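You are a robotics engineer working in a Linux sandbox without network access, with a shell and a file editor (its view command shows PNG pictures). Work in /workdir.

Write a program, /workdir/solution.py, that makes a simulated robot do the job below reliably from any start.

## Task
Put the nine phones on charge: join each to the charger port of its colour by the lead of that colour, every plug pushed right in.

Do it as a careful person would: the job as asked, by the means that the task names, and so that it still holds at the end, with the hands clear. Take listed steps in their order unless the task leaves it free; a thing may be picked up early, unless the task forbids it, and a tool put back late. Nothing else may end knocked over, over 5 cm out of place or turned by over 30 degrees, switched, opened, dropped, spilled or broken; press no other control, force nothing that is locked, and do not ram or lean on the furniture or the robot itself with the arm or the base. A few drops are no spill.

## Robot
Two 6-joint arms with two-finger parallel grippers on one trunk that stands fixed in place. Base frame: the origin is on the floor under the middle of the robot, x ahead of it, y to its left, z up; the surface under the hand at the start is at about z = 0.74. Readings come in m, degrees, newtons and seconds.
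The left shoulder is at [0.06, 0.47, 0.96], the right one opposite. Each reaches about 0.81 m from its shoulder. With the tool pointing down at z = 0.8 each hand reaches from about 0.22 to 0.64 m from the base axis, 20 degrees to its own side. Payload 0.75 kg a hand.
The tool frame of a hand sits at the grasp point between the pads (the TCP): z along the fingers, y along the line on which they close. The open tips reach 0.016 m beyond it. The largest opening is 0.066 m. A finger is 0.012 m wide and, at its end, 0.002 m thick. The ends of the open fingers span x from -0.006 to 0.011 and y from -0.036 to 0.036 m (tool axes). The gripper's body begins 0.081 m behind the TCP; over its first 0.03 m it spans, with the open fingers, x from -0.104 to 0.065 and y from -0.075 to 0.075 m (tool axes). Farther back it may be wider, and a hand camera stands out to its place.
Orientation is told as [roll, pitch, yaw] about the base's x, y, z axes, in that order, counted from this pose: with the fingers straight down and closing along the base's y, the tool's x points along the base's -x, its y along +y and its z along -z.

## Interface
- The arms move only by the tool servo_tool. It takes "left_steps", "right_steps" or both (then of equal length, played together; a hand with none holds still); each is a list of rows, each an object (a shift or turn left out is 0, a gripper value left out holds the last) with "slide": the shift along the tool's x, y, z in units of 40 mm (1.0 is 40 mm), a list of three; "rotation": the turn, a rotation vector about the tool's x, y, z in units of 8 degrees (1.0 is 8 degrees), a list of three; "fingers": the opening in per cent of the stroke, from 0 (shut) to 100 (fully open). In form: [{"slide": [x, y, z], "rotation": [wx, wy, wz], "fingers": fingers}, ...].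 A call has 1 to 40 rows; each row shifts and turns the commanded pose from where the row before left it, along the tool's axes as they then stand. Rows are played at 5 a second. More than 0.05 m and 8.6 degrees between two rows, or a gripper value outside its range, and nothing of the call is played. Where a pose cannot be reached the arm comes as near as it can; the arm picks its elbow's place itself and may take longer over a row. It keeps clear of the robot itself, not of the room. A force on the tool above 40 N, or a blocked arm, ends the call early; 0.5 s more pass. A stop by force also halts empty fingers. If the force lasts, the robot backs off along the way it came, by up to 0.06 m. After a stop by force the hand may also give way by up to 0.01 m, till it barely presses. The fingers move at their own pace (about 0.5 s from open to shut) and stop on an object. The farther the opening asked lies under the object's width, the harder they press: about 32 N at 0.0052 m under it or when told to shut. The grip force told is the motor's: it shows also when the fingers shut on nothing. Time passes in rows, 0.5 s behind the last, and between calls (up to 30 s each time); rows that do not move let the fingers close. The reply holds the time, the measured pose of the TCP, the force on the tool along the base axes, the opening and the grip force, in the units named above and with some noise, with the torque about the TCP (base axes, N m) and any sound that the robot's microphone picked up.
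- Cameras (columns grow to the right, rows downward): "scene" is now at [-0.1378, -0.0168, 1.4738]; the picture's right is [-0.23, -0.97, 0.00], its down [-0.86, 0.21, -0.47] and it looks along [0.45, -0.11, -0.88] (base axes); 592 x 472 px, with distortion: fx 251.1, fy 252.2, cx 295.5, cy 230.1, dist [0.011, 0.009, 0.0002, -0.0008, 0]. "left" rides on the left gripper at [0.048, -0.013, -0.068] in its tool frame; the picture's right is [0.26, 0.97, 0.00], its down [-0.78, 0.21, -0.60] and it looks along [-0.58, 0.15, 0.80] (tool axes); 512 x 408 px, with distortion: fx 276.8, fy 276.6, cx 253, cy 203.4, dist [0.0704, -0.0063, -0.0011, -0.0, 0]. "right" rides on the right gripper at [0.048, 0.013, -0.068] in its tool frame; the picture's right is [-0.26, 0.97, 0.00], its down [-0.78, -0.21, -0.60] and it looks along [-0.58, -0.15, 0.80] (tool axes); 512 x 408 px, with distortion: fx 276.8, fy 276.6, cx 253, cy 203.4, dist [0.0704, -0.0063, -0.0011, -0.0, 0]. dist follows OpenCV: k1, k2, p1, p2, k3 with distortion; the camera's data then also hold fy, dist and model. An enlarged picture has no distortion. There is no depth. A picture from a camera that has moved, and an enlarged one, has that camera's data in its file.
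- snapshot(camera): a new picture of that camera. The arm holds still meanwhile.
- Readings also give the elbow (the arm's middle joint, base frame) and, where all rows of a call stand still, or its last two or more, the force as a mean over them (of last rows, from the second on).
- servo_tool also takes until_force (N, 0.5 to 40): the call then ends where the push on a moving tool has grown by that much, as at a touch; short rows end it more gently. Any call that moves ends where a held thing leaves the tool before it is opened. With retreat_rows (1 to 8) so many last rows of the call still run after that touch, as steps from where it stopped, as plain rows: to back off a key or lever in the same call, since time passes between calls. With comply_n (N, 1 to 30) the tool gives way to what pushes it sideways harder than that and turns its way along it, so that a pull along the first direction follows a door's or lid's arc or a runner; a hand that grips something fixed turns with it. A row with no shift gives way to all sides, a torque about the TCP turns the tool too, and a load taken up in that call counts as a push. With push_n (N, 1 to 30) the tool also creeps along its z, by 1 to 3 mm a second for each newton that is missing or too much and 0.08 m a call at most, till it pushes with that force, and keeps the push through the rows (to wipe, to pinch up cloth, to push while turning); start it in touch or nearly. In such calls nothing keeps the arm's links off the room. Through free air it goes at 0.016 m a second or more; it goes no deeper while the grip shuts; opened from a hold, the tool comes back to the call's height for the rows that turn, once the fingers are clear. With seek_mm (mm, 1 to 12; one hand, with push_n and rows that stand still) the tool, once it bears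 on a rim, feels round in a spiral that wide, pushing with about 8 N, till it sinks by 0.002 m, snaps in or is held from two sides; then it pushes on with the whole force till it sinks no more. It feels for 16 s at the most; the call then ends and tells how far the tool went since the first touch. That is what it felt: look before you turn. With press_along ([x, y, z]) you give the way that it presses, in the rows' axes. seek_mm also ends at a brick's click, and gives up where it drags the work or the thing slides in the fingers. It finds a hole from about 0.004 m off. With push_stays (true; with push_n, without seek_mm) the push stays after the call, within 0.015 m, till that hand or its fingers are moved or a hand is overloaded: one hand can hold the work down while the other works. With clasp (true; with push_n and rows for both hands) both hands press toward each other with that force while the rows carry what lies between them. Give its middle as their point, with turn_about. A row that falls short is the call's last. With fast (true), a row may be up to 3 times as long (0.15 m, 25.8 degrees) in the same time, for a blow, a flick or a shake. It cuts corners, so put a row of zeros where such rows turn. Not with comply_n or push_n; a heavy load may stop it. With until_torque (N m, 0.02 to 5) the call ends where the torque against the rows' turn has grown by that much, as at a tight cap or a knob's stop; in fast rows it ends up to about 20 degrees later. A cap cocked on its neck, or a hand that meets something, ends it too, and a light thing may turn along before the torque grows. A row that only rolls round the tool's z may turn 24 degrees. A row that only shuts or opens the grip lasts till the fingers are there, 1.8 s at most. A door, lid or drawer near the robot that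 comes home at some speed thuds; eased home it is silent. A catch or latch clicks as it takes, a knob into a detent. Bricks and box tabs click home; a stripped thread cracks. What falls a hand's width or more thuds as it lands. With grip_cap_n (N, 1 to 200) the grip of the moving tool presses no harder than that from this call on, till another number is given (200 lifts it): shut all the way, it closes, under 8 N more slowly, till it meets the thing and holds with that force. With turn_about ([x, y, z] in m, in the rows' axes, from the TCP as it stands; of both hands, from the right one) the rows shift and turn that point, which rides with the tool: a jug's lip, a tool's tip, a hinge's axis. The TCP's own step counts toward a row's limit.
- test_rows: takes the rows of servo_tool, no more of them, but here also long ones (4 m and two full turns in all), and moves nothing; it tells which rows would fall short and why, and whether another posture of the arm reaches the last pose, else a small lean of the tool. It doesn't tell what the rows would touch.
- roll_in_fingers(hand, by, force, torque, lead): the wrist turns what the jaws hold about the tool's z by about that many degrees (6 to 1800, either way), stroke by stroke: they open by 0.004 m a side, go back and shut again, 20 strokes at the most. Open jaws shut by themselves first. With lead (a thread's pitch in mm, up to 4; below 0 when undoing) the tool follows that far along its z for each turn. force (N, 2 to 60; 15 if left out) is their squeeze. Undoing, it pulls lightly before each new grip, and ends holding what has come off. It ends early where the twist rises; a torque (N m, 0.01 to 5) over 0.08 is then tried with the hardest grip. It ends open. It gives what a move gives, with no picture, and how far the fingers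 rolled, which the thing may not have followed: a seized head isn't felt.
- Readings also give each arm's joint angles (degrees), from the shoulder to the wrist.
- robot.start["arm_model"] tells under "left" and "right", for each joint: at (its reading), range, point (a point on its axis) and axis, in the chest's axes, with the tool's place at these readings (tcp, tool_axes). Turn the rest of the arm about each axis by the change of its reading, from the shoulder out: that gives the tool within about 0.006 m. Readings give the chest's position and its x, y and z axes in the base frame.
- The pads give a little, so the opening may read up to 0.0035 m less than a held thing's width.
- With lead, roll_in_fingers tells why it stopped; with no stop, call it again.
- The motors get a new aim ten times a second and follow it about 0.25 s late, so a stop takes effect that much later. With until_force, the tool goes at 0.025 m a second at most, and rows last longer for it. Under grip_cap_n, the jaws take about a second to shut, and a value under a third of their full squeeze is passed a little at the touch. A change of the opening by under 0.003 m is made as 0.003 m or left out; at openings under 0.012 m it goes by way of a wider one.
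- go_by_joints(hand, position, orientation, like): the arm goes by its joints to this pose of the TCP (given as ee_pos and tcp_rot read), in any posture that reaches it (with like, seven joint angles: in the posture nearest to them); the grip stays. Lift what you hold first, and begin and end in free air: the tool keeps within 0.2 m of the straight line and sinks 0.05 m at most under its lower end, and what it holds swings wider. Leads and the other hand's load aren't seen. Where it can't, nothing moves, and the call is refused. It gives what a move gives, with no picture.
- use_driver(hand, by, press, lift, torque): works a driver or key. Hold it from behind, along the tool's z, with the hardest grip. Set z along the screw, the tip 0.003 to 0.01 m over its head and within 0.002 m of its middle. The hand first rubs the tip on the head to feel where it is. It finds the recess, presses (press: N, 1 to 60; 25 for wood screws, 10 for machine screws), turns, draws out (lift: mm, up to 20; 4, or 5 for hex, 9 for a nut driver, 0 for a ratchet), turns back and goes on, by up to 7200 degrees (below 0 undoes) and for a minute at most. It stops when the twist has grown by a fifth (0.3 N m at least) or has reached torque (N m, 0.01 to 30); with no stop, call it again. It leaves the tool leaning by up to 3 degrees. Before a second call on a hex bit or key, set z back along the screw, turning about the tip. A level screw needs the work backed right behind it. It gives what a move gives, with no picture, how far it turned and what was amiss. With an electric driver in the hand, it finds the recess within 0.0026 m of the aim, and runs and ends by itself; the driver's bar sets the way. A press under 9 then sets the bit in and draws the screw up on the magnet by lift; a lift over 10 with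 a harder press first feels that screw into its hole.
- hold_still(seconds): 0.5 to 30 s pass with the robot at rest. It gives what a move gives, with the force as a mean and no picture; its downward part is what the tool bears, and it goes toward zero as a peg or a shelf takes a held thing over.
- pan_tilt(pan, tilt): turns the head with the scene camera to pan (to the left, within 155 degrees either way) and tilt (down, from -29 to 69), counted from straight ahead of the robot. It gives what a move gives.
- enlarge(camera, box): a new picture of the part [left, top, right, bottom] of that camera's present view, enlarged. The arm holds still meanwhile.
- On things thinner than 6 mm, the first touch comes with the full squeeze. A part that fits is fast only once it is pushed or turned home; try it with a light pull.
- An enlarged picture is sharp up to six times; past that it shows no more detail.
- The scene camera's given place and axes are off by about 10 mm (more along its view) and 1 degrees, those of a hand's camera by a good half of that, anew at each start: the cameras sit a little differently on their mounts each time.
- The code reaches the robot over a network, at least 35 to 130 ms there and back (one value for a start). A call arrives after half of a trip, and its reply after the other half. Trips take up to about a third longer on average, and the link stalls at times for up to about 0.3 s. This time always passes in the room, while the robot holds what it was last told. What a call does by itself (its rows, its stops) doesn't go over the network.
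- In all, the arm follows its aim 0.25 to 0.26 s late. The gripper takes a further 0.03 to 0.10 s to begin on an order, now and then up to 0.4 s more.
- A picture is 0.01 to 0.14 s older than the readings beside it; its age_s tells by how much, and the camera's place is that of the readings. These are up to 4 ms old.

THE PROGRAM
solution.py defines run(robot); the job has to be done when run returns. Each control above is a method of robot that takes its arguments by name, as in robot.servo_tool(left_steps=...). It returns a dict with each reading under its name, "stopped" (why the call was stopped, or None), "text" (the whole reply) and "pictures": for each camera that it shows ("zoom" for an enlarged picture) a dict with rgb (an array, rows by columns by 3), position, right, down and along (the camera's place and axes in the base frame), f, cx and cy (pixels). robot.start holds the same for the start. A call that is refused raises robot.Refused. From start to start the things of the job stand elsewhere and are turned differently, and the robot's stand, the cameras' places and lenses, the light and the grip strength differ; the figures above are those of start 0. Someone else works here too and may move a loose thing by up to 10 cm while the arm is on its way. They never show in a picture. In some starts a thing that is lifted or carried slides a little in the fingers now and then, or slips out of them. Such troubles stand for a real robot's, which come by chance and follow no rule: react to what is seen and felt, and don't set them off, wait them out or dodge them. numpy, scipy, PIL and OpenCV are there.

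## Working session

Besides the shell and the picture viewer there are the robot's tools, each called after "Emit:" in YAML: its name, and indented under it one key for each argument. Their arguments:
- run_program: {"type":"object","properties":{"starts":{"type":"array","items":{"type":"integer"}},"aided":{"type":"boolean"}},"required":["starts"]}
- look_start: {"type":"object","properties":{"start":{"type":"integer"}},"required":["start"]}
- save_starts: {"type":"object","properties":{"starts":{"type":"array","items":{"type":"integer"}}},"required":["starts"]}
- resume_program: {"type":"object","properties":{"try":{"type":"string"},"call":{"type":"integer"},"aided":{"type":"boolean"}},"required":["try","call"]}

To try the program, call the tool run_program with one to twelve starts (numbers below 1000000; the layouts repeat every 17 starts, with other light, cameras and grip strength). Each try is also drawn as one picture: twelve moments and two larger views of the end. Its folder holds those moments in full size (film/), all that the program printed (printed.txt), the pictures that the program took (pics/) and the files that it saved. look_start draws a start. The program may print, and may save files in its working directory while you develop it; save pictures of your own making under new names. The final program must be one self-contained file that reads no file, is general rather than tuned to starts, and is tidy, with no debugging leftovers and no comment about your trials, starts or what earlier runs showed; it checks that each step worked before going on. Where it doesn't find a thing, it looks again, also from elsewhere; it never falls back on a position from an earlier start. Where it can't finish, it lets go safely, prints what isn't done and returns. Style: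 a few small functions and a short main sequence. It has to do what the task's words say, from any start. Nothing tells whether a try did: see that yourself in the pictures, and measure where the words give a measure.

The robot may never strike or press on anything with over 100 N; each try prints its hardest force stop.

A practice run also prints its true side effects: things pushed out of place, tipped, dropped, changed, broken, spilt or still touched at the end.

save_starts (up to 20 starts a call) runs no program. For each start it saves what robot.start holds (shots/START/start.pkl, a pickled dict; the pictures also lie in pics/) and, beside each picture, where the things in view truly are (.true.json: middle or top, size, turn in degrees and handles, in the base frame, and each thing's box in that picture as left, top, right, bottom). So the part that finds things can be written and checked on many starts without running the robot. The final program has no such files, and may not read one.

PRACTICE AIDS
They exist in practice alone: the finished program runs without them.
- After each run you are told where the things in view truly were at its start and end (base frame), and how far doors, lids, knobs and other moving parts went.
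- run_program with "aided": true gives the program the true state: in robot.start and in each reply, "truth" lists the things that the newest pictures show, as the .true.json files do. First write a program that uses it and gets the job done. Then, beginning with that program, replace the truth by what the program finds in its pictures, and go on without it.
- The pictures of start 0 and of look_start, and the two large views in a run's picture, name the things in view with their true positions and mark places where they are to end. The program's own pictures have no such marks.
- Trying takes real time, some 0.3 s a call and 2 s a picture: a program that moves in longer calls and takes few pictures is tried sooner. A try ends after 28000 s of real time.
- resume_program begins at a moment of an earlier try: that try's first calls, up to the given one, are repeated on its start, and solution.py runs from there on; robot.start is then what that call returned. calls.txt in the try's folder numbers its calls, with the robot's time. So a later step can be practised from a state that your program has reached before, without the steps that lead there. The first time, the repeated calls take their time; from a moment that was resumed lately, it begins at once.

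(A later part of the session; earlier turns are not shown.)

```bash
cd /workdir; cat src/a_geom.py src/b_arm.py src/c_model.py src/dbg.py
```

```text
"""Join nine phones to a charger, each by the lead of its colour."""
from collections import Counter, namedtuple
from contextlib import suppress
from functools import partial

import cv2
import numpy as np
from scipy.ndimage import map_coordinates
from scipy.optimize import least_squares
from scipy.spatial.transform import Rotation

MM = 0.001
X, Y, Z = np.eye(3)
inv, norm, rad = np.linalg.inv, np.linalg.norm, np.radians


class Trouble(Exception):
    """A step did not work out."""


# ---------------------------------------------------------------- geometry

def frame(position=(0, 0, 0), turn=(0, 0, 0)):
    """A 4x4 pose from a position and a rotation vector."""
    pose = np.eye(4)
    pose[:3, :3] = cv2.Rodrigues(np.array(turn, float))[0]
    pose[:3, 3] = position
    return pose


def turn_of(pose):
    return cv2.Rodrigues(np.ascontiguousarray(pose[:3, :3]))[0][:, 0]


def frame_from_axes(position, axes):
    u, _, vt = np.linalg.svd(np.transpose(axes))
    pose = frame(position)
    pose[:3, :3] = u @ vt
    return pose


def apply(pose, points):
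    return np.asarray(points) @ pose[:3, :3].T + pose[:3, 3]


def shifted(pose, shift):
    return frame(shift) @ pose


def between(a, b, share):
    pose = a @ frame(turn=share * turn_of(inv(a) @ b))
    pose[:3, 3] = a[:3, 3] + share * (b - a)[:3, 3]
    return pose


def heading_of(pose):
    return np.arctan2(pose[1, 0], pose[0, 0])


FINGERS_DOWN = np.diag([-1.0, 1.0, -1.0, 1.0])


def hand_pose(position, lean, heading=0.0):
    """The tool with its fingers leaning forward by `lean` degrees from straight down."""
    return frame(position, heading * Z) @ frame(turn=-rad(lean) * Y) @ FINGERS_DOWN


def difference(a, b):
    """Shift and turn from pose a to pose b, along the axes of a."""
    step = inv(a) @ b
    return np.r_[step[:3, 3], turn_of(step)]


def level(pose):
    return frame(pose[:3, 3], heading_of(pose) * Z)


def grid(xs, ys, z):
    return np.stack(np.broadcast_arrays(xs[:, None], ys[None, :], z), -1)


def box_around(point, half):
    return point + np.array([[x, y, z] for x in (-1, 1) for y in (-1, 1) for z in (-1, 1)]) * half


# ---------------------------------------------------------------- arms

STROKE = 0.066
JOINTS = [0, 1, 3, 4, 5, 6]
STIFFNESS = np.array([100.0, 200.0, 215.0, 67.0, 123.0, 60.0])   # N m per radian
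STICKY = np.array([1, 1, 1, 0, 0, 0])                            # joints whose friction is worth leading
SCATTER = rad([0.06, 0.12, 0.17, 0.3, 0.3, 0.3])                 # how well a joint repeats


class Chain:
    """Kinematics of one arm. The true joint angles are the motors' plus `offsets`."""

    def __init__(self, start, side):
        model = start["arm_model"][side]
        chest = frame_from_axes(start["chest position"], start["chest axes"])
        self.zero, self.offsets = rad(model["at"])[JOINTS], np.zeros(6)
        self.low, self.high = rad(model["range"])[JOINTS].T
        self.low[2:5], self.high[3] = rad([22, -135, 9]), rad(135)   # keep off the stretched elbow and wrist
        self.points = apply(chest, model["point"])[JOINTS]
        axes = np.array(model["axis"])[JOINTS] @ chest[:3, :3].T
        self.axes = axes / norm(axes, axis=1)[:, None]
        self.tool = chest @ frame_from_axes(model["tcp"], model["tool_axes"])

    def forward(self, q):
        """The tool's pose and the Jacobian."""
        pose, axes, points = np.eye(4), [], []
        for axis, point, angle in zip(self.axes, self.points, q + self.offsets - self.zero):
            axes.append(pose[:3, :3] @ axis)
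            points.append(apply(pose, point))
            joint = frame(turn=axis * angle)
            joint[:3, 3] = point - joint[:3, :3] @ point
            pose = pose @ joint
        pose = pose @ self.tool
        return pose, np.r_[np.cross(axes, pose[:3, 3] - points).T, np.transpose(axes)]

    def inverse(self, goal, q):
        """The joint angles near q that reach the goal, or None."""
        for _ in range(25):
            pose, jacobian = self.forward(q)
            error = np.r_[(goal - pose)[:3, 3], turn_of(goal @ inv(pose))]
            step = np.linalg.solve(jacobian.T @ jacobian + 1e-6 * np.eye(6), jacobian.T @ error)
            q = q + step * min(1, 0.5 / (np.abs(step).max() + 1e-12))
            if np.abs(error).max() < 1e-4:
                return q
        return None

    def solve(self, goal):
        """The joint angles for the goal with the elbow up and the wrist bent down, or None."""
        outward = apply(goal, -0.2 * Z) - self.points[1]
        if norm(outward) > 0.63:
            return None
        bearing = np.arctan2(outward[1], outward[0])
        roll = (np.pi - np.arctan2(-goal[0, 1], goal[1, 1]) + bearing) % (2 * np.pi) - np.pi
        q = self.inverse(goal, np.r_[bearing, rad([25, 100, 0, 50]), roll])
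        if q is not None and q[4] < 0:
            q = q + [0, 0, 0, np.pi, -2 * q[4], np.pi]
        return None if q is None else (q + np.pi) % (2 * np.pi) - np.pi

    def margin(self, q):
        """Degrees to the nearest limit of a joint."""
        return -90.0 if q is None else np.degrees(np.minimum(q - self.low, self.high - q).min())


class Arm:
    """One arm, with the command that it trails and the play that its joints have."""

    def __init__(self, robot, side):
        self.robot, self.side, self.sign = robot, side, 1 if side == "left" else -1
        self.motors, self.chain = Chain(robot.start, side), Chain(robot.start, side)
        self.friction = rad([[0, 0.27], [-1.0, 0.72], [-0.45, 0.42], [0, 0], [0, 0], [0, 0]])
        self.doubt = np.array([np.diag(rad([0.3, 0.12]) ** 2)] * 6)
        self.snaps = self.pops = 0   # how often a plug was heard to latch, and to come out again
        self.read(robot.start)
        self.aim = self.goal = self.q

    @property
    def pose(self):
        return self.chain.forward(self.q)[0]

    def read(self, reply):
        self.reply = reply #DBG
        turn = Rotation.from_euler("xyz", reply[self.side + "_tcp_rot"], degrees=True).as_rotvec()
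        self.q = rad(reply[self.side + "_joint angles"])[JOINTS]
        self.refine(frame(reply[self.side + "_ee_pos"], turn) @ FINGERS_DOWN)
        self.width = reply[self.side + "_width"]
        self.snaps += (reply.get("heard") or "").count("snap")
        self.pops += (reply.get("heard") or "").count("pop")

    def refine(self, reading):
        """Take the joint angles from a reading of the tool's pose, which is the finer of the two."""
        finer = self.motors.inverse(reading, self.q)
        if finer is not None and np.abs(finer - self.q).max() < rad(3):
            self.q = finer

    def anchor(self, q):
        """Give the arm an absolute command, so that it is known again."""
        self.aim, self.goal = q + self.lead(0), q
        pose = self.motors.forward(self.aim)[0]
        angles = Rotation.from_matrix((pose @ FINGERS_DOWN)[:3, :3]).as_euler("xyz", degrees=True)
        try:
            self.read(self.robot.go_by_joints(hand=self.side, position=pose[:3, 3].tolist(), orientation=angles.tolist(),
                                              like=np.insert(np.degrees(self.aim), 2, 0).tolist()))
        except self.robot.Refused:
            say('ANCHOR REFUSED') #DBG
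            self.aim = self.goal = self.q

    def rows(self, path):
        """The rows that take the command through these joint angles."""
        rows, last = [], self.motors.forward(self.aim)[0]
        for q in path:
            pose = self.motors.forward(q)[0]
            step = difference(last, pose)
            for parts in range(int(max(norm(step[:3]) / 0.049, norm(step[3:]) / rad(8.4))) + 1, 0, -1):
                stop = between(last, pose, 1 / parts)
                step, last = difference(last, stop), stop
                rows.append({"slide": (step[:3] / 0.04).tolist(), "rotation": (step[3:] / rad(8)).tolist()})
        return rows

    def play(self, path, opening=None):
        """Send the arm through these joint angles, one per row."""
        rows = self.rows(path)
        self.aim = path[-1]
        if opening is not None:
            rows[0]["fingers"] = min(100, opening / STROKE * 100)
        for first in range(0, len(rows), 40):
            before = self.q #DBG
            reply = self.robot.servo_tool(**{self.side + "_steps": rows[first:first + 40]})
            self.read(reply)
            note('play', side=self.side, path=np.array(path), q0=before, q=self.q, t=reply['time']) #DBG
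            if reply["stopped"]:
                say('STOPPED', reply["stopped"]) #DBG
                self.anchor(self.q)
                raise Trouble("the %s arm was stopped" % self.side)

    def reach(self, goal, near=None):
        q = self.chain.solve(goal) if near is None else self.chain.inverse(goal, near)
        if self.chain.margin(q) < 0.3:
            raise Trouble("a pose is out of the %s arm's reach" % self.side)
        return q

    def eased(self, pose):
        """This pose, turned as little as it takes for the joints to reach it with ease."""
        outward = pose[:2, 3] - self.chain.points[0, :2]
        easy = hand_pose(pose[:3, 3], np.interp(norm(outward), (0.25, 0.7), (0, 55)), np.arctan2(outward[1], outward[0]))
        for share in np.linspace(0, 1, 13):
            if self.chain.margin(self.chain.solve(between(pose, easy, share))) > 4:
                break
        return between(pose, easy, share)

    def at_height(self, pose, z):
        return self.eased(shifted(pose, (z - pose[2, 3]) * Z))

    def strain(self, *poses):
        """0 if the joints reach all these poses with ease, more near their limits, infinite beyond."""
        margin = 90
        for pose in poses:
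            margin = min(margin, self.chain.margin(self.chain.solve(pose)))
            if margin < 3:
                return np.inf
        return max(0, 12 - margin) / 5

    def lead(self, way):
        """How far the command has to lie from joints that are to move this way."""
        return self.friction[:, 0] + way * self.friction[:, 1]

    def learn(self, way, travel):
        """A Kalman step on each joint's sag and friction."""
        self.doubt[:, 0, 0] += (0.01 * travel + rad(0.02)) ** 2
        seen = np.c_[np.ones(6), way]
        reach = np.einsum("jab,jb->ja", self.doubt, seen)
        gain = reach / ((seen * reach).sum(1) + SCATTER ** 2)[:, None]
        gain[(way == 0) & (STICKY == 1)] = 0
        self.friction += gain * np.clip(self.aim - self.q - self.lead(way), -rad(1), rad(1))[:, None]
        self.doubt -= gain[:, :, None] * reach[:, None, :]

    def move(self, *goals, step=0.04, opening=None):
        """Go through free air to each goal in turn; the joints take the straight way."""
        begin, path = self.q, [self.goal]
        for goal in goals:
            q, apart = self.reach(goal), difference(self.chain.forward(path[-1])[0], goal)
            count = int(max(norm(apart[:3]) / step, norm(apart[3:]) / rad(7), np.abs(q - path[-1]).max() / rad(10))) + 1
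            path += list(np.linspace(path[-1], q, count + 1)[1:])
        way = np.sign(path[-1] - path[-2]) * (np.abs(path[-1] - path[-2]) > rad(0.3)) * STICKY
        self.goal = path[-1]
        self.play([q + self.lead(0) for q in path[1:-1]] + [self.goal + self.lead(way)], opening)
        if norm(difference(self.pose, goals[-1]) * [1, 1, 1, 0.2, 0.2, 0.2]) > 0.03:
            say('SHORT', np.degrees(self.q - self.goal)) #DBG
            self.anchor(self.q)
            raise Trouble("the %s arm fell short" % self.side)
        self.learn(way, np.abs(self.q - begin).max())

    def glide(self, command, rows=1):
        rows = max(rows, int(np.abs(command - self.aim).max() / rad(2)) + 1)
        self.play(list(np.linspace(self.aim, command, rows + 1)[1:]))

    def nudge(self, goal, free=True):
        """A short, exact move."""
        self.goal = self.reach(goal, self.q)
        way = np.sign(self.goal - self.q) * (np.abs(self.goal - self.q) > rad(0.015)) * STICKY
        self.glide(self.goal + self.lead(way))
        if free:
            self.learn(way, 0)

    def bearing(self, q, way, force):
        """The command that presses from these joint angles with that force, while the tool moves this way."""
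        jacobian = self.chain.forward(q)[1]
        way = np.clip(np.linalg.solve(jacobian, np.r_[way, 0, 0, 0]) / 0.3, -1, 1) * STICKY
        return q + self.lead(way) + jacobian[:3].T @ force / STIFFNESS

    def push(self, goal, along, force):
        """Bear toward the goal: the command lies as far beyond it as this force bends the joints."""
        self.goal = self.reach(goal, self.q)
        self.glide(self.bearing(self.goal, along, along * force), 2)

    def relax(self):
        """Bring the command back to where the arm is."""
        self.goal = self.q
        self.glide(self.q + self.lead(0), 3)

    def fingers(self, opening):
        """Set the opening, in metres."""
        self.play([self.aim] * 3, opening)
        if opening == 0 or abs(self.width - opening) > 2 * MM:
            self.read(self.robot.hold_still(seconds=0.5))


# ---------------------------------------------------------------- the things

TABLE = 0.74
NAMES = ["red", "blue", "yellow", "green", "pink", "orange", "teal", "white", "purple"]
WHITE, WOOD = NAMES.index("white"), len(NAMES)
# Colours in units of the grey mat: the nine leads, then the wood.
TINTS = np.array([[1.66, 0.4, 0.33], [0.55, 0.9, 1.6], [2.04, 1.71, 0.3], [0.67, 1.3, 0.67], [2.1, 1.35, 1.55],
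                  [2.0, 1.02, 0.3], [0.37, 1.12, 1.11], [2.2, 2.2, 2.15], [1.08, 0.7, 1.39], [1.35, 1.08, 0.81]])
PITCH = 0.043
SPAN = 0.045   # how far to the right of the large plug the small one comes to lie
PORT_HEIGHT = 0.021
PLATE = 0.013   # how far a charger port's coloured plate reaches below it
SHELVES = np.array([[0.041, 0, 0.034], [0.0815, 0, 0.0715]])   # from a charger port to the phone above it
# Outline of a fingertip in the tool frame, with y counted outward from the opening.
FINGER = np.array([[-17, 3.1, -14], [-6, 0, 16], [3.8, 0, 16.3], [3.8, 1.55, 16.3], [6.5, 9, 1]]) * MM
# The charger and the two shelves in the station's frame, and the robot's foot in the base frame, as boxes.
STATION = np.array([[[0, -222, -21], [33, 222, 18]], [[35, -222, -21], [250, 222, 39]], [[78, -178, 39], [250, 178, 78]]]) * MM
FOOT = np.array([[[-0.3, -1, 0], [0.195, 1, 0.835]]])
# Points on the outside of a half-open gripper with its cameras, in the tool frame.
GRIPPER = np.array([[x, y * side, z] for side in (1, -1) for x, y, z in (
    *np.linspace((-6, 16, 16), (-25, 36, -45), 7), *np.linspace((4, 16, 16), (22, 36, -45), 7),
    *np.linspace((0, 16, 16), (0, 42, -45), 7), (-18, 75, -75), (18, 75, -75), (-18, 50, -75), (18, 50, -75),
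    (-104, 25, -90), (-55, 25, -90), (65, 25, -68))]) * MM


def clearance(points, boxes):
    return norm(np.maximum(np.maximum(boxes[:, None, 0] - points, points - boxes[:, None, 1]), 0), axis=2).min()


def rounded(x, width, height, radius):
    angles = np.linspace(0, np.pi / 2, 4)
    return [[x, sy * (width / 2 - radius * (1 - np.cos(a))), sz * (height / 2 - radius * (1 - np.sin(a)))]
            for sy in (1, -1) for sz in (1, -1) for a in angles]


class Kind:
    """A kind of plug and its port. A plug's frame lies at the foot of its nose, x along the nose."""

    def __init__(self, name, body, nose, port):
        self.name = name
        self.length, self.width, self.height = np.array(body) * MM
        self.nose, nose_width, nose_height = np.array(nose) * MM
        self.port = np.array(port) * MM   # half width and half height inside the rim
        bevel = 0.25 * MM
        self.body = np.vstack([rounded(x, self.width - 2 * inset, self.height - 2 * inset, 1.8 * MM - inset) for x, inset in
                               ((0, bevel), (-bevel, 0), (bevel - self.length, 0), (-self.length, bevel))])
        self.sleeve = np.array(rounded(-self.length, 5.9 * MM, 5.9 * MM, 2.95 * MM)
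                               + rounded(-self.length - 8 * MM, 4.5 * MM, 4.5 * MM, 2.25 * MM))
        self.metal = np.array(rounded(0, nose_width, nose_height, 0) + rounded(self.nose, nose_width, nose_height, 0))
        self.middle = -self.length / 2 * X
        self.box = box_around(self.middle, [self.length / 2 + 0.009, self.width / 2 + 0.003, self.height / 2 + 0.003])


LARGE = Kind("large", (21.9, 16, 8.03), (9, 12, 4.5), (6.6, 2.85))
SMALL = Kind("small", (19.85, 12, 6.55), (6.5, 8.3, 2.5), (4.75, 1.83))
PLUGS = [(colour, kind) for colour in range(9) for kind in (LARGE, SMALL)]


def port_place(colour, kind):
    """A port's frame in the station's, whose origin is the charger's middle port; x leads into the port."""
    return frame((4 - colour) * PITCH * Y + (SHELVES[colour % 2] if kind is SMALL else 0))


def lying(kind, x, y):
    """A plug flat on the table with its nose ahead, in the station's frame."""
    return frame((x, y, kind.height / 2 - PORT_HEIGHT))


def plug_name(colour, kind):
    return "the %s %s plug" % (NAMES[colour], kind.name)


import pickle, time as _time, traceback
np.set_printoptions(precision=2, suppress=True, linewidth=200)
LOG = []
U = np.array([1e3, 1e3, 1e3, 57.3, 57.3, 57.3])
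_txt = open('log.txt', 'w')
CALLS = [0]
LIMIT = dict(troubles=10, time=1900)
class Abort(BaseException): pass
def say(*a):
    if a and a[0] == 'TROUBLE':
        LIMIT['troubles'] -= 1
        if LIMIT['troubles'] < 0: print(CALLS[0], *a, file=_txt, flush=True); raise Abort()
    print(CALLS[0], *a, file=_txt, flush=True)
def note(tag, **kw):
    LOG.append(dict(tag=tag, call=CALLS[0], **kw))
def _brief(t):
    return ' | '.join(l for l in t.split('\n') if not l.startswith(('stops so far', 'left_', 'right_', 'chest', 'head', 'time', 'left joint', 'right joint')))
class Spy:
    def __init__(s, robot):
        s._r = robot; s.start = robot.start; s.Refused = robot.Refused
    def __getattr__(s, name):
        def call(**kw):
            r = getattr(s._r, name)(**kw); CALLS[0] += 1
            if 'pictures' in r and name in ('enlarge', 'snapshot'):
                for k, p in r['pictures'].items():
                    p['call'] = CALLS[0]
                    note('pic', cam=kw['camera'], pic={**p, 'rgb': cv2.imencode('.jpg', p['rgb'][:, :, ::-1], [1, 95, cv2.IMWRITE_JPEG_SAMPLING_FACTOR, cv2.IMWRITE_JPEG_SAMPLING_FACTOR_444])[1]})
            else:
                if r.get('time', 0) > LIMIT['time']: raise Abort()
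                note('reply', name=name, r={k: v for k, v in r.items() if k not in ('pictures', 'text', 'truth')})
                if _brief(r['text']).strip(): say('  TEXT', r.get('time'), _brief(r['text']))
            return r
        return call
def _wrap(main):
    def run(robot):
        t0 = _time.time(); c0 = _time.process_time()
        try: main(Spy(robot))
        except Abort: say('ABORTED'); print('aborted')
        except Exception:
            say(traceback.format_exc()); print(traceback.format_exc()[-600:])
        finally:
            say('real', round(_time.time() - t0), 'cpu', round(_time.process_time() - c0))
            pickle.dump(dict(log=LOG, start={k: v for k, v in robot.start.items() if k != 'pictures'}), open('log.pkl', 'wb'))
    return run
```

```bash
cd /workdir; cat src/d_vision.py src/e_hand.py
```

```text
# ---------------------------------------------------------------- pictures

class Picture:
    def __init__(self, shot, pose, grey):
        self.rgb = shot["rgb"].astype(np.float32) / np.float32(grey)
        self.place(pose)
        self.focal, self.centre = shot["f"], np.array([shot["cx"], shot["cy"]])
        self.size = np.array(self.rgb.shape[1::-1])
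        self.call = shot.get('call') #DBG

    def place(self, pose):
        self.pose, self.eye, self.into_camera = pose, pose[:3, 3], inv(pose)

    def project(self, points):
        local = apply(self.into_camera, points)
        return local[..., :2] / np.maximum(local[..., 2:], 1e-3) * self.focal + self.centre

    def border(self, pixels):
        """How far inside the picture the pixels lie."""
        return np.minimum(pixels, self.size - 1 - pixels).min(-1)

    def pixels_per_mm(self, point):
        return self.focal * MM / norm(point - self.eye)


def camera_pose(shot):
    return frame_from_axes(shot["position"], [shot["right"], shot["down"], shot["along"]])


class Camera:
    def __init__(self, robot, name, shot):
        self.robot, self.name = robot, name
        self.raw = Picture(shot, np.eye(4), 1)
        self.grey = np.full(3, 100.0)

    def enlarge(self, pose, points):
        """An enlarged picture that takes in these points, the camera being at about this pose."""
        pixels = self.raw.project(apply(inv(pose), points))
        size = self.raw.size
        low, high = np.clip(pixels.min(0), 0, size), np.clip(pixels.max(0), 0, size)
        half = size / 2 * np.clip(((high - low) / size).max(), 1 / 6, 1)
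        middle = np.clip((low + high) / 2, half, size - half)
        box = np.r_[middle - half, middle + half].round().astype(int).tolist()
        shot = self.robot.enlarge(camera=self.name, box=box)["pictures"]["zoom"]
        return Picture(shot, camera_pose(shot), self.grey)

    def balance(self, picture, points):
        """Take the colour of the mat at these points for grey."""
        pixels = picture.project(points)
        u, v = pixels[picture.border(pixels) > 0].astype(int).T
        self.grey = self.grey * np.median(picture.rgb[v, u], axis=0)


def resample(image, pixels):
    pixels = pixels.astype(np.float32)
    return cv2.remap(image, pixels[..., 0], pixels[..., 1], cv2.INTER_LINEAR)


def tinted(rgb, colour):
    """How much of that colour each pixel has: 1 for the plain colour, 0 for grey or, with white, for black."""
    if colour == WHITE:
        return rgb.min(2) / np.float32(TINTS[WHITE].min())
    hue = TINTS[colour] - TINTS[colour].mean()
    other = np.cross(hue, np.ones(3) / np.sqrt(3))
    return (rgb @ np.float32(hue) - np.abs(rgb @ np.float32(other))) / np.float32(hue @ hue)


def name_colours(rgb):
    """For each pixel the index of its tint, or -1; glare may have added white to a lead's colour."""
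    light = norm(rgb, axis=2) / np.sqrt(3) + 1e-6
    labels, best = np.full(light.shape, -1), np.full(light.shape, np.cos(rad(10)))
    for colour, tint in enumerate(TINTS):
        for glare in (0, 0.35, 0.8) if colour != WOOD else (0,):
            shade = tint + glare
            likeness = rgb @ np.float32(shade / norm(shade)) / (light * np.sqrt(3))
            better = (likeness > best) & (light > (0.4 * norm(shade) if glare else 0.2))
            labels[better], best[better] = colour, likeness[better]
    around = cv2.medianBlur(np.clip(light * 80, 0, 255).astype(np.uint8), 51) / 80
    labels[(labels == WHITE) & (light < np.maximum(1.45 * around, 0.85))] = -1
    return labels


class TopView:
    """Pictures laid on a level plane at one pixel a millimetre, each pixel named by its colour."""

    def __init__(self, pictures, low, high, z):
        self.points = grid(np.arange(low[0], high[0], MM), np.arange(low[1], high[1], MM), z)
        self.eye = pictures[0].eye
        self.rgb = np.zeros(self.points.shape, np.float32)
        depth = np.zeros(self.points.shape[:2])
        for picture in pictures:
            pixels = picture.project(self.points)
            smooth = cv2.GaussianBlur(picture.rgb, (0, 0), 0.4 * max(1, picture.pixels_per_mm(self.points.mean((0, 1)))))
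            better = picture.border(pixels) > depth
            self.rgb[better], depth[better] = resample(smooth, pixels)[better], picture.border(pixels)[better]
        self.seen = depth > 0
        self.labels = name_colours(self.rgb)

    def index(self, points):
        return (np.asarray(points) - self.points[0, 0])[..., :2] / MM

    def shadow(self, bodies):
        """What these convex bodies hide."""
        mask = np.zeros(self.labels.shape, np.uint8)
        for body in bodies:
            rays = body - self.eye
            flat = self.eye + rays * (self.points[0, 0, 2] - self.eye[2]) / np.minimum(rays[:, 2:], -MM)
            cv2.fillConvexPoly(mask, cv2.convexHull(self.index(flat)[:, ::-1].round().astype(np.int32)), 1)
        return mask > 0


# ---------------------------------------------------------------- fitting outlines

def hull_samples(picture, pose, corners, spacing):
    """Points along the outline of a convex body, with their outward normals in the picture."""
    pixels = picture.project(apply(pose, corners))
    ring = cv2.convexHull(pixels.astype(np.float32), returnPoints=False)[:, 0]
    return line_samples(picture, pose, corners[np.r_[ring, ring[0]]], pixels.mean(0), spacing)


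def line_samples(picture, pose, corners, inside, spacing):
    pixels = picture.project(apply(pose, corners))
    edges = np.diff(pixels, axis=0)
    lengths = norm(edges, axis=1) + 1e-9
    normals = edges[:, ::-1] * [1, -1] / lengths[:, None]
    normals *= np.sign(((pixels[:-1] - inside) * normals).sum(1))[:, None]
    ends = np.cumsum(lengths)
    stations = np.arange(spacing / 2, ends[-1], spacing)
    edge = np.searchsorted(ends, stations)
    back = ((ends[edge] - stations) / lengths[edge])[:, None]
    return corners[edge] * back + corners[edge + 1] * (1 - back), normals[edge]


def uncovered(picture, points, covers, clearance):
    """Which points are in the picture and not behind one of the convex covers."""
    pixels = picture.project(points)
    free = picture.border(pixels) > 3
    for cover in covers:
        hull = cv2.convexHull(picture.project(cover).astype(np.float32))
        free &= np.array([cv2.pointPolygonTest(hull, (u, v), True) < -clearance for u, v in pixels.tolist()], bool)
    return free


def find_edges(image, pixels, normals, reach):
    """Along each normal, where the image falls most steeply, and how steeply."""
    steps = np.linspace(-reach, reach, 21)
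    lines = pixels[:, None] + steps[:, None] * normals[:, None]
    sideways = normals[:, None, ::-1] * [1.5, -1.5]
    smooth = cv2.GaussianBlur(image, (0, 0), max(0.8, reach / 10))
    values = sum(map_coordinates(smooth, (lines + k * sideways).T[::-1], order=1, mode="nearest").T for k in (-1, 0, 1))
    fall = np.maximum(-np.gradient(values / 3, axis=1), 0)
    peak = (fall * np.exp(-(steps / reach) ** 2)).argmax(1)
    top = fall[np.arange(len(fall)), peak]
    weight = np.maximum(fall - top[:, None] / 2, 1e-9) * (np.abs(np.arange(21) - peak[:, None]) <= 4)
    return weight @ steps / weight.sum(1), top


def fit_outline(picture, image, outline, pose, expected, spread, reaches):
    """Move a pose till its outline lies on the image's edges; returns it with the share of the outline that does.

    `spread` tells how far, along its own axes, the pose may lie from the expected one; `reaches` are in mm."""
    share = 0.0
    for reach in reaches:
        points, normals = outline(pose)
        if len(points) < 8:
            return pose, 0.0
        scale = picture.pixels_per_mm(apply(pose, points.mean(0)))
        reach = max(reach * scale, 3)
        pixels = picture.project(apply(pose, points))
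        offsets, strength = find_edges(image, pixels, normals, reach)
        trust = np.minimum(1, strength / (np.percentile(strength, 70) / 2 + 1e-9)) ** 2
        jacobian = np.array([((picture.project(apply(pose @ frame(e[:3], e[3:]), points)) - pixels) * normals).sum(1)
                             for e in 1e-5 * np.eye(6)]).T / 1e-5
        drift, step, noise = difference(expected, pose), np.zeros(6), max(0.7, reach / 8)
        for tolerance in (6, 3, 1.5, 1, 1):
            weight = trust / (1 + ((jacobian @ step - offsets) / (tolerance * noise)) ** 2) ** 2 / (3 * noise) ** 2
            step = np.linalg.solve(jacobian.T @ (jacobian * weight[:, None]) + np.diag(1 / spread ** 2),
                                   jacobian.T @ (weight * offsets) - drift / spread ** 2)
        pose = pose @ frame(step[:3], step[3:])
        share = np.mean((np.abs(jacobian @ step - offsets) < max(0.7, 0.07 * scale)) & (trust > 0.1))
    note('fit', pic=picture.call, px=picture.project(apply(pose, points)), found=pixels + offsets[:, None] * normals, share=share) #DBG
    return pose, share


def spread_of(millimetres, degrees):
    return np.r_[np.broadcast_to(millimetres, 3) * MM, rad(np.broadcast_to(degrees, 3))]


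# ---------------------------------------------------------------- fingers

def finger_corners(width, side):
    return (FINGER + width / 2 * Y) * [1, side, 1]


def finger_cover(tool, width, side):
    """A convex body that hides what a finger hides."""
    upper = np.array([[-25, 5, -40], [-15, 35, -40], [13, 26, -30], [22, 8, -30]]) * MM
    return apply(tool, np.r_[finger_corners(width, side), (upper + width / 2 * Y) * [1, side, 1]])


def finger_outline(picture, tool):
    parts = []
    for side in (1, -1):
        corners = finger_corners(picture.width, side)
        parts.append(line_samples(picture, tool, corners, picture.project(apply(tool, corners)).mean(0), 5))
    points, normals = map(np.vstack, zip(*parts))
    keep = uncovered(picture, apply(tool, points), [], 0)
    return points[keep], normals[keep]


def fit_fingers(pictures):
    """The tool's pose as pictures of two openings, placed in its frame, show it, and the share of the outline seen."""
    eye, axes = pictures[0].eye, pictures[0].pose[:3, :3]
    across = np.arange(-14, 14, 0.5) * MM
    shifts = grid(across, across, 0).reshape(-1, 3) @ axes.T + np.arange(-30, 31, 2)[:, None, None] * MM * eye / norm(eye)
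    images, score = [-np.log(picture.rgb.max(2) + 0.2) for picture in pictures], 0
    for picture, image in zip(pictures, images):
        scale, (points, normals) = picture.pixels_per_mm(0), finger_outline(picture, frame())
        slope = np.dstack(np.gradient(cv2.GaussianBlur(image, (0, 0), 0.35 * scale))[::-1]) * scale
        falls = [-(resample(slope, picture.project(points + layer[:, None])) * normals).sum(2) for layer in shifts]
        score = score + np.clip(np.array(falls) / 0.25, -0.5, 1).mean(2)
    tool = frame(shifts[np.unravel_index(score.argmax(), score.shape)])
    fits = [fit_outline(picture, image, partial(finger_outline, picture), tool, tool, spread_of(10, 0.4), (1, 0.7, 0.5))
            for picture, image in zip(pictures, images)]
    say('   fingers', round(score.max() / len(fits), 2), tool[:3, 3] * 1e3, [(round(s, 2), p[:3, 3] * 1e3) for p, s in fits]) #DBG
    return between(fits[0][0], fits[-1][0], 0.3), score.max() / len(pictures)


# ---------------------------------------------------------------- plugs

def plug_template(kind, heading, sight):
    """What a plug that lies this way covers in a top view."""
    mask = np.zeros((64, 64), np.uint8)
    cable = kind.sleeve * [1, 0.7, 0.7] - 5 * MM * X
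    for part in (kind.body, kind.sleeve, cable):
        points = apply(frame(turn=heading * Z), part - kind.middle)
        flat = points[:, :2] - points[:, 2:] * sight[:2] / sight[2]
        hull = cv2.convexHull(np.round((flat[:, ::-1] / MM + 32) * 8).astype(np.int32))
        cv2.fillConvexPoly(mask, hull, 1, cv2.LINE_8, 3)
    return cv2.erode(mask, np.ones((2, 2), np.uint8)).astype(np.float32)


def station_bodies(station):
    return [apply(station, box_around((low + high) / 2, (high - low) / 2)) for low, high in STATION]


def find_plugs(view, colour, allowed):
    """Each blob of that colour, as {kind: (score, pose)}."""
    mask = ((view.labels == colour) & allowed).astype(np.uint8)
    cores = cv2.morphologyEx(mask, cv2.MORPH_OPEN, cv2.getStructuringElement(cv2.MORPH_ELLIPSE, (7, 7)))
    _, _, stats, centres = cv2.connectedComponentsWithStats(cores)
    padded, blobs = np.pad(mask, 40).astype(np.float32), []
    for area, (column, row) in zip(stats[1:, 4], centres[1:].round().astype(int)):
        if not 60 < area < 1100:
            continue
        patch, sight, blob = padded[row:row + 80, column:column + 80], view.points[row, column] - view.eye, {}
        for kind in (LARGE, SMALL):
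            blob[kind] = 0, None
            for heading in rad(np.arange(-180, 180, 6)):
                template = plug_template(kind, heading, sight)
                hits = cv2.matchTemplate(patch, template, cv2.TM_CCORR)
                near = cv2.matchTemplate(patch, cv2.dilate(template, np.ones((7, 7), np.uint8)), cv2.TM_CCORR)
                _, score, _, (dc, dr) = cv2.minMaxLoc(hits / (template.sum() + near - hits))
                if score > blob[kind][0]:
                    middle = view.points[row, column] + np.array([dr - 8, dc - 8, 0]) * MM
                    blob[kind] = score, frame(middle, heading * Z) @ frame(-kind.middle)
        blobs.append(blob)
    return blobs


def best_plugs(blobs, kinds):
    """The blobs that best pass for plugs of these kinds, as {kind: pose}."""
    options = [{kind: blob[kind] for kind, blob in ((LARGE, a), (SMALL, b)) if blob and kind in kinds and blob[kind][0] > 0.55}
               for a in blobs + [None] for b in blobs + [None] if a is None or a is not b]
    best = max(options, key=lambda option: sum(score for score, _ in option.values()))
    return {kind: frame((0, 0, kind.height / 2 - 0.004)) @ pose for kind, (_, pose) in best.items()}


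def fit_plug(picture, colour, kind, pose, expected, spread, held=False):
    """Fit a plug's body and sleeve. A held one hides the far finger, whose pad dents its edge."""
    covers = picture.fingers[:1] if held else picture.fingers

    def outline(pose):
        scale = picture.pixels_per_mm(pose[:3, 3])
        parts = []
        for part, other in ((kind.body, kind.sleeve), (kind.sleeve, kind.body)):
            points, normals = hull_samples(picture, pose, part, 0.6 * scale)
            keep = uncovered(picture, apply(pose, points), covers + [apply(pose, other)], 0.4 * scale)
            keep &= points[:, 0] > -kind.length - 7.5 * MM
            if held:
                keep &= (np.abs(points[:, 1]) < kind.width / 2 - 2 * MM) | (np.abs(points[:, 0] + 10 * MM) > 7 * MM)
            parts.append((points[keep], normals[keep]))
        return tuple(map(np.vstack, zip(*parts)))

    return fit_outline(picture, tinted(picture.rgb, colour), outline, pose, expected, spread, (3, 2, 1.2, 0.7, 0.4, 0.3))


# ---------------------------------------------------------------- ports

def find_station(pictures, low, high):
    """The station's pose, from the lower edges of the nine coloured plates, and how much of them shows."""
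    view = TopView(pictures, low, high, TABLE + PORT_HEIGHT - PLATE)
    edge = np.r_[np.full((8, 30), -1 / 240), np.full((14, 30), 1 / 420)]
    plates = [cv2.filter2D((view.labels == colour).astype(np.float32), -1, edge, anchor=(15, 8)) for colour in range(9)]
    best = 0, frame()
    for heading in rad(np.arange(-25, 26)):
        steps = np.outer(4 - np.arange(9), [-np.sin(heading), np.cos(heading)]) * PITCH / MM
        score = sum(np.roll(plate, -step.round().astype(int), (0, 1)) for plate, step in zip(plates, steps)) / 9
        if score.max() > best[0]:
            best = score.max(), frame(view.points[np.unravel_index(score.argmax(), score.shape)] + PLATE * Z, heading * Z)
    return best


def find_port(picture, colour, kind, port, reach, covers, least=0.45):
    """The dark hole with a bright rim in that colour which lies within reach in the port's plane, or None."""
    cell, margin = 0.25 * MM, 32
    steps = np.arange(-margin - int(reach / cell), margin + int(reach / cell) + 1) * cell
    points = apply(port, steps[None, :, None] * Y + steps[:, None, None] * Z)
    pixels, hidden = picture.project(points), np.zeros(picture.rgb.shape[:2], np.uint8)
    for cover in covers:
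        cv2.fillConvexPoly(hidden, cv2.convexHull(picture.project(cover).round().astype(np.int32)), 1)
    patch, shown = resample(picture.rgb, pixels), (picture.border(pixels) > 0) & (resample(hidden, pixels) == 0)
    light = cv2.GaussianBlur(np.log(patch.min(2) + 0.15), (0, 0), 1)
    score, (across, up) = 0, (kind.port / cell).round().astype(int)
    for axis, half, window in ((0, up, (2 * across - 1, 1)), (1, across, (1, 2 * up - 1))):
        rise = cv2.blur(np.clip((np.roll(light, -1, axis) - np.roll(light, 1, axis)) / 0.4, -1, 1) * shown, window)
        score += (np.roll(rise, -half, axis) - np.roll(rise, half, axis)) / 4
    score = (score * (cv2.blur(tinted(patch, colour), (61, 41)) > 0.06))[margin:-margin, margin:-margin]
    best = points[margin:, margin:][np.unravel_index(score.argmax(), score.shape)]
    find_port.score = score.max() #DBG
    return shifted(port, best - port[:3, 3]) if score.max() > least else None


def fit_port(picture, kind, pose, expected, spread, covers):
    """Fit the inner edge of a port's rim."""
    def outline(pose):
        scale = picture.pixels_per_mm(pose[:3, 3])
        points, normals = hull_samples(picture, pose, np.array(rounded(0, *2 * kind.port, 0)), max(3, 0.5 * scale))
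        keep = uncovered(picture, apply(pose, points), covers, 0.7 * scale)
        return points[keep], normals[keep]

    return fit_outline(picture, -picture.rgb.min(2), outline, pose, expected, spread, (1, 0.7, 0.5, 0.4))

# ---------------------------------------------------------------- an arm with its camera

# Views of the ports: how far to the hand's side, heading, lean, how far back and how high.
VIEWS = [(0.06, 0, 30, 0.1, 0.08), (0.14, 0, 35, 0.07, 0.05), (0.13, 25, 25, 0.09, 0.08), (0.06, -30, 30, 0.08, 0.07),
         (0.12, 0, 12, 0.07, 0.12)]


class SeeingArm(Arm):
    """An arm that looks through its hand's camera and learns where the station is."""

    def __init__(self, robot, side):
        super().__init__(robot, side)
        shot = robot.start["pictures"][side]
        self.camera = Camera(robot, side, shot)
        self.seat = self.mount = inv(self.pose) @ camera_pose(shot)
        self.station = None

    def look(self, points):
        picture = self.camera.enlarge(self.pose @ self.seat, points)
        self.refine(picture.pose @ inv(self.mount))
        picture.place(self.pose @ self.seat)
        picture.width = self.width
        picture.fingers = [finger_cover(self.pose, self.width, side) for side in (-self.sign, self.sign)]
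        note('cam', pose=picture.pose, grey=self.camera.grey, tool=self.pose, fingers=picture.fingers, width=self.width, q=self.q, side=self.side) #DBG
        return picture

    def find_fingers(self, station):
        """Learn the camera's grey from the mat and its true seat from the fingertips."""
        mat = apply(station, grid(np.arange(-0.1, 0.2, 0.01), self.sign * np.arange(0.26, 0.42, 0.01), -PORT_HEIGHT))
        self.camera.balance(self.look(mat.reshape(-1, 3)), mat)
        for openings in ((0.042, 0.028), (0.05, 0.035), (0.034, 0.02)):
            pictures = []
            for opening in openings:
                self.fingers(opening)
                pictures.append(self.look(apply(self.pose, box_around(6 * MM * Z, [0.014, opening / 2 + 0.014, 0.014]))))
                pictures[-1].place(self.seat)
            seen, share = fit_fingers(pictures)
            if share > 0.8:
                self.seat = inv(seen) @ self.seat
                return
            self.move(self.eased(shifted(self.pose, (-0.02, -0.06 * self.sign, -0.03))))
        raise Trouble("the %s hand does not see its fingers" % self.side)

    def sight_ports(self, station, y):
        """Each port that shows around this y: its place in the station, and where the camera sees it."""
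        middle = apply(station, (0.02, np.clip(y - station[1, 3], -0.125, 0.125), 0.03))
        picture, found = self.look(box_around(middle, [0.02, 0.07, 0.045])), []
        for colour, kind in PLUGS:
            port = station @ port_place(colour, kind)
            hole = find_port(picture, colour, kind, port, 0.02, []) if picture.border(picture.project(port[:3, 3])) > 0 else None
            for far in (0, 0.08, -0.08, 0.16, -0.16) if hole is not None else ():
                begin = shifted(hole, far * (hole[:3, 3] - picture.eye))
                seen, share = fit_port(picture, kind, begin, begin, spread_of(10, 4), picture.fingers)
                if share > 0.7:
                    found.append((port_place(colour, kind)[:3, 3], apply(picture.into_camera, seen[:3, 3])))
                    break
        return np.array(found).reshape(-1, 2, 3)

    def adjust(self, sightings, expected):
        """Choose the joints' offsets and the station's pose that explain the sightings; returns the misses in mm."""
        spread = np.r_[rad([0.7, 0.7, 0.7, 3.5, 2, 3]), 0.03, 0.03, rad(1.2)]

        def misses(values):
            self.chain.offsets, (x, y, turn) = (values * spread)[:6], (values * spread)[6:]
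            self.station = expected @ frame((x, y, 0), turn * Z)
            points = [(apply(inv(self.chain.forward(q)[0] @ self.seat) @ self.station, found[:, 0]), found[:, 1])
                      for q, found in sightings]
            return np.vstack([point * seen[:, 2:] / point[:, 2:] - seen for point, seen in points])[:, :2].ravel() / MM

        values = np.zeros(9)
        for tolerance in (10, 3, 0.6):
            def costs(values):
                miss = misses(values) / tolerance
                return np.r_[miss / (1 + miss ** 2) ** 0.4, values]
            values = least_squares(costs, values, max_nfev=15).x
        return norm(misses(values).reshape(-1, 2), axis=1)

    def calibrate(self, guess):
        """Look at the ports from several sides, to learn where they are and how the joints differ from their readings."""
        sightings, good, self.station = [], 0, guess
        for aside, heading, lean, back, height in VIEWS * 2:
            y = self.sign * max(self.sign * guess[1, 3] + aside, aside - 0.04)
            goal = frame((self.station[0, 3], y, TABLE + 0.05), self.sign * rad(heading) * Z) @ hand_pose((-back, 0, height), lean)
            if self.chain.margin(self.chain.solve(goal)) < 2:
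                continue
            self.move(goal, opening=STROKE)
            found = self.sight_ports(self.station, y) if sightings else []
            if len(found) < 4:
                whole = self.look(box_around(guess[:3, 3], 0.25))
                found = self.sight_ports(find_station([whole], guess[:2, 3] - (0.08, 0.3), guess[:2, 3] + (0.08, 0.3))[1], y)
            if len(found) >= 3:
                sightings.append((self.q, found))
                misses = self.adjust(sightings, guess)
                good = np.sum(misses < 1)
                say(self.side, 'view', heading, len(found), good, np.median(misses), np.degrees(self.chain.offsets), self.station[:3, 3] * 1e3, np.degrees(heading_of(self.station))) #DBG
            if len(sightings) >= 4 and good >= 16:
                return
        if good < 6:
            raise Trouble("the %s hand does not see the ports" % self.side)
```

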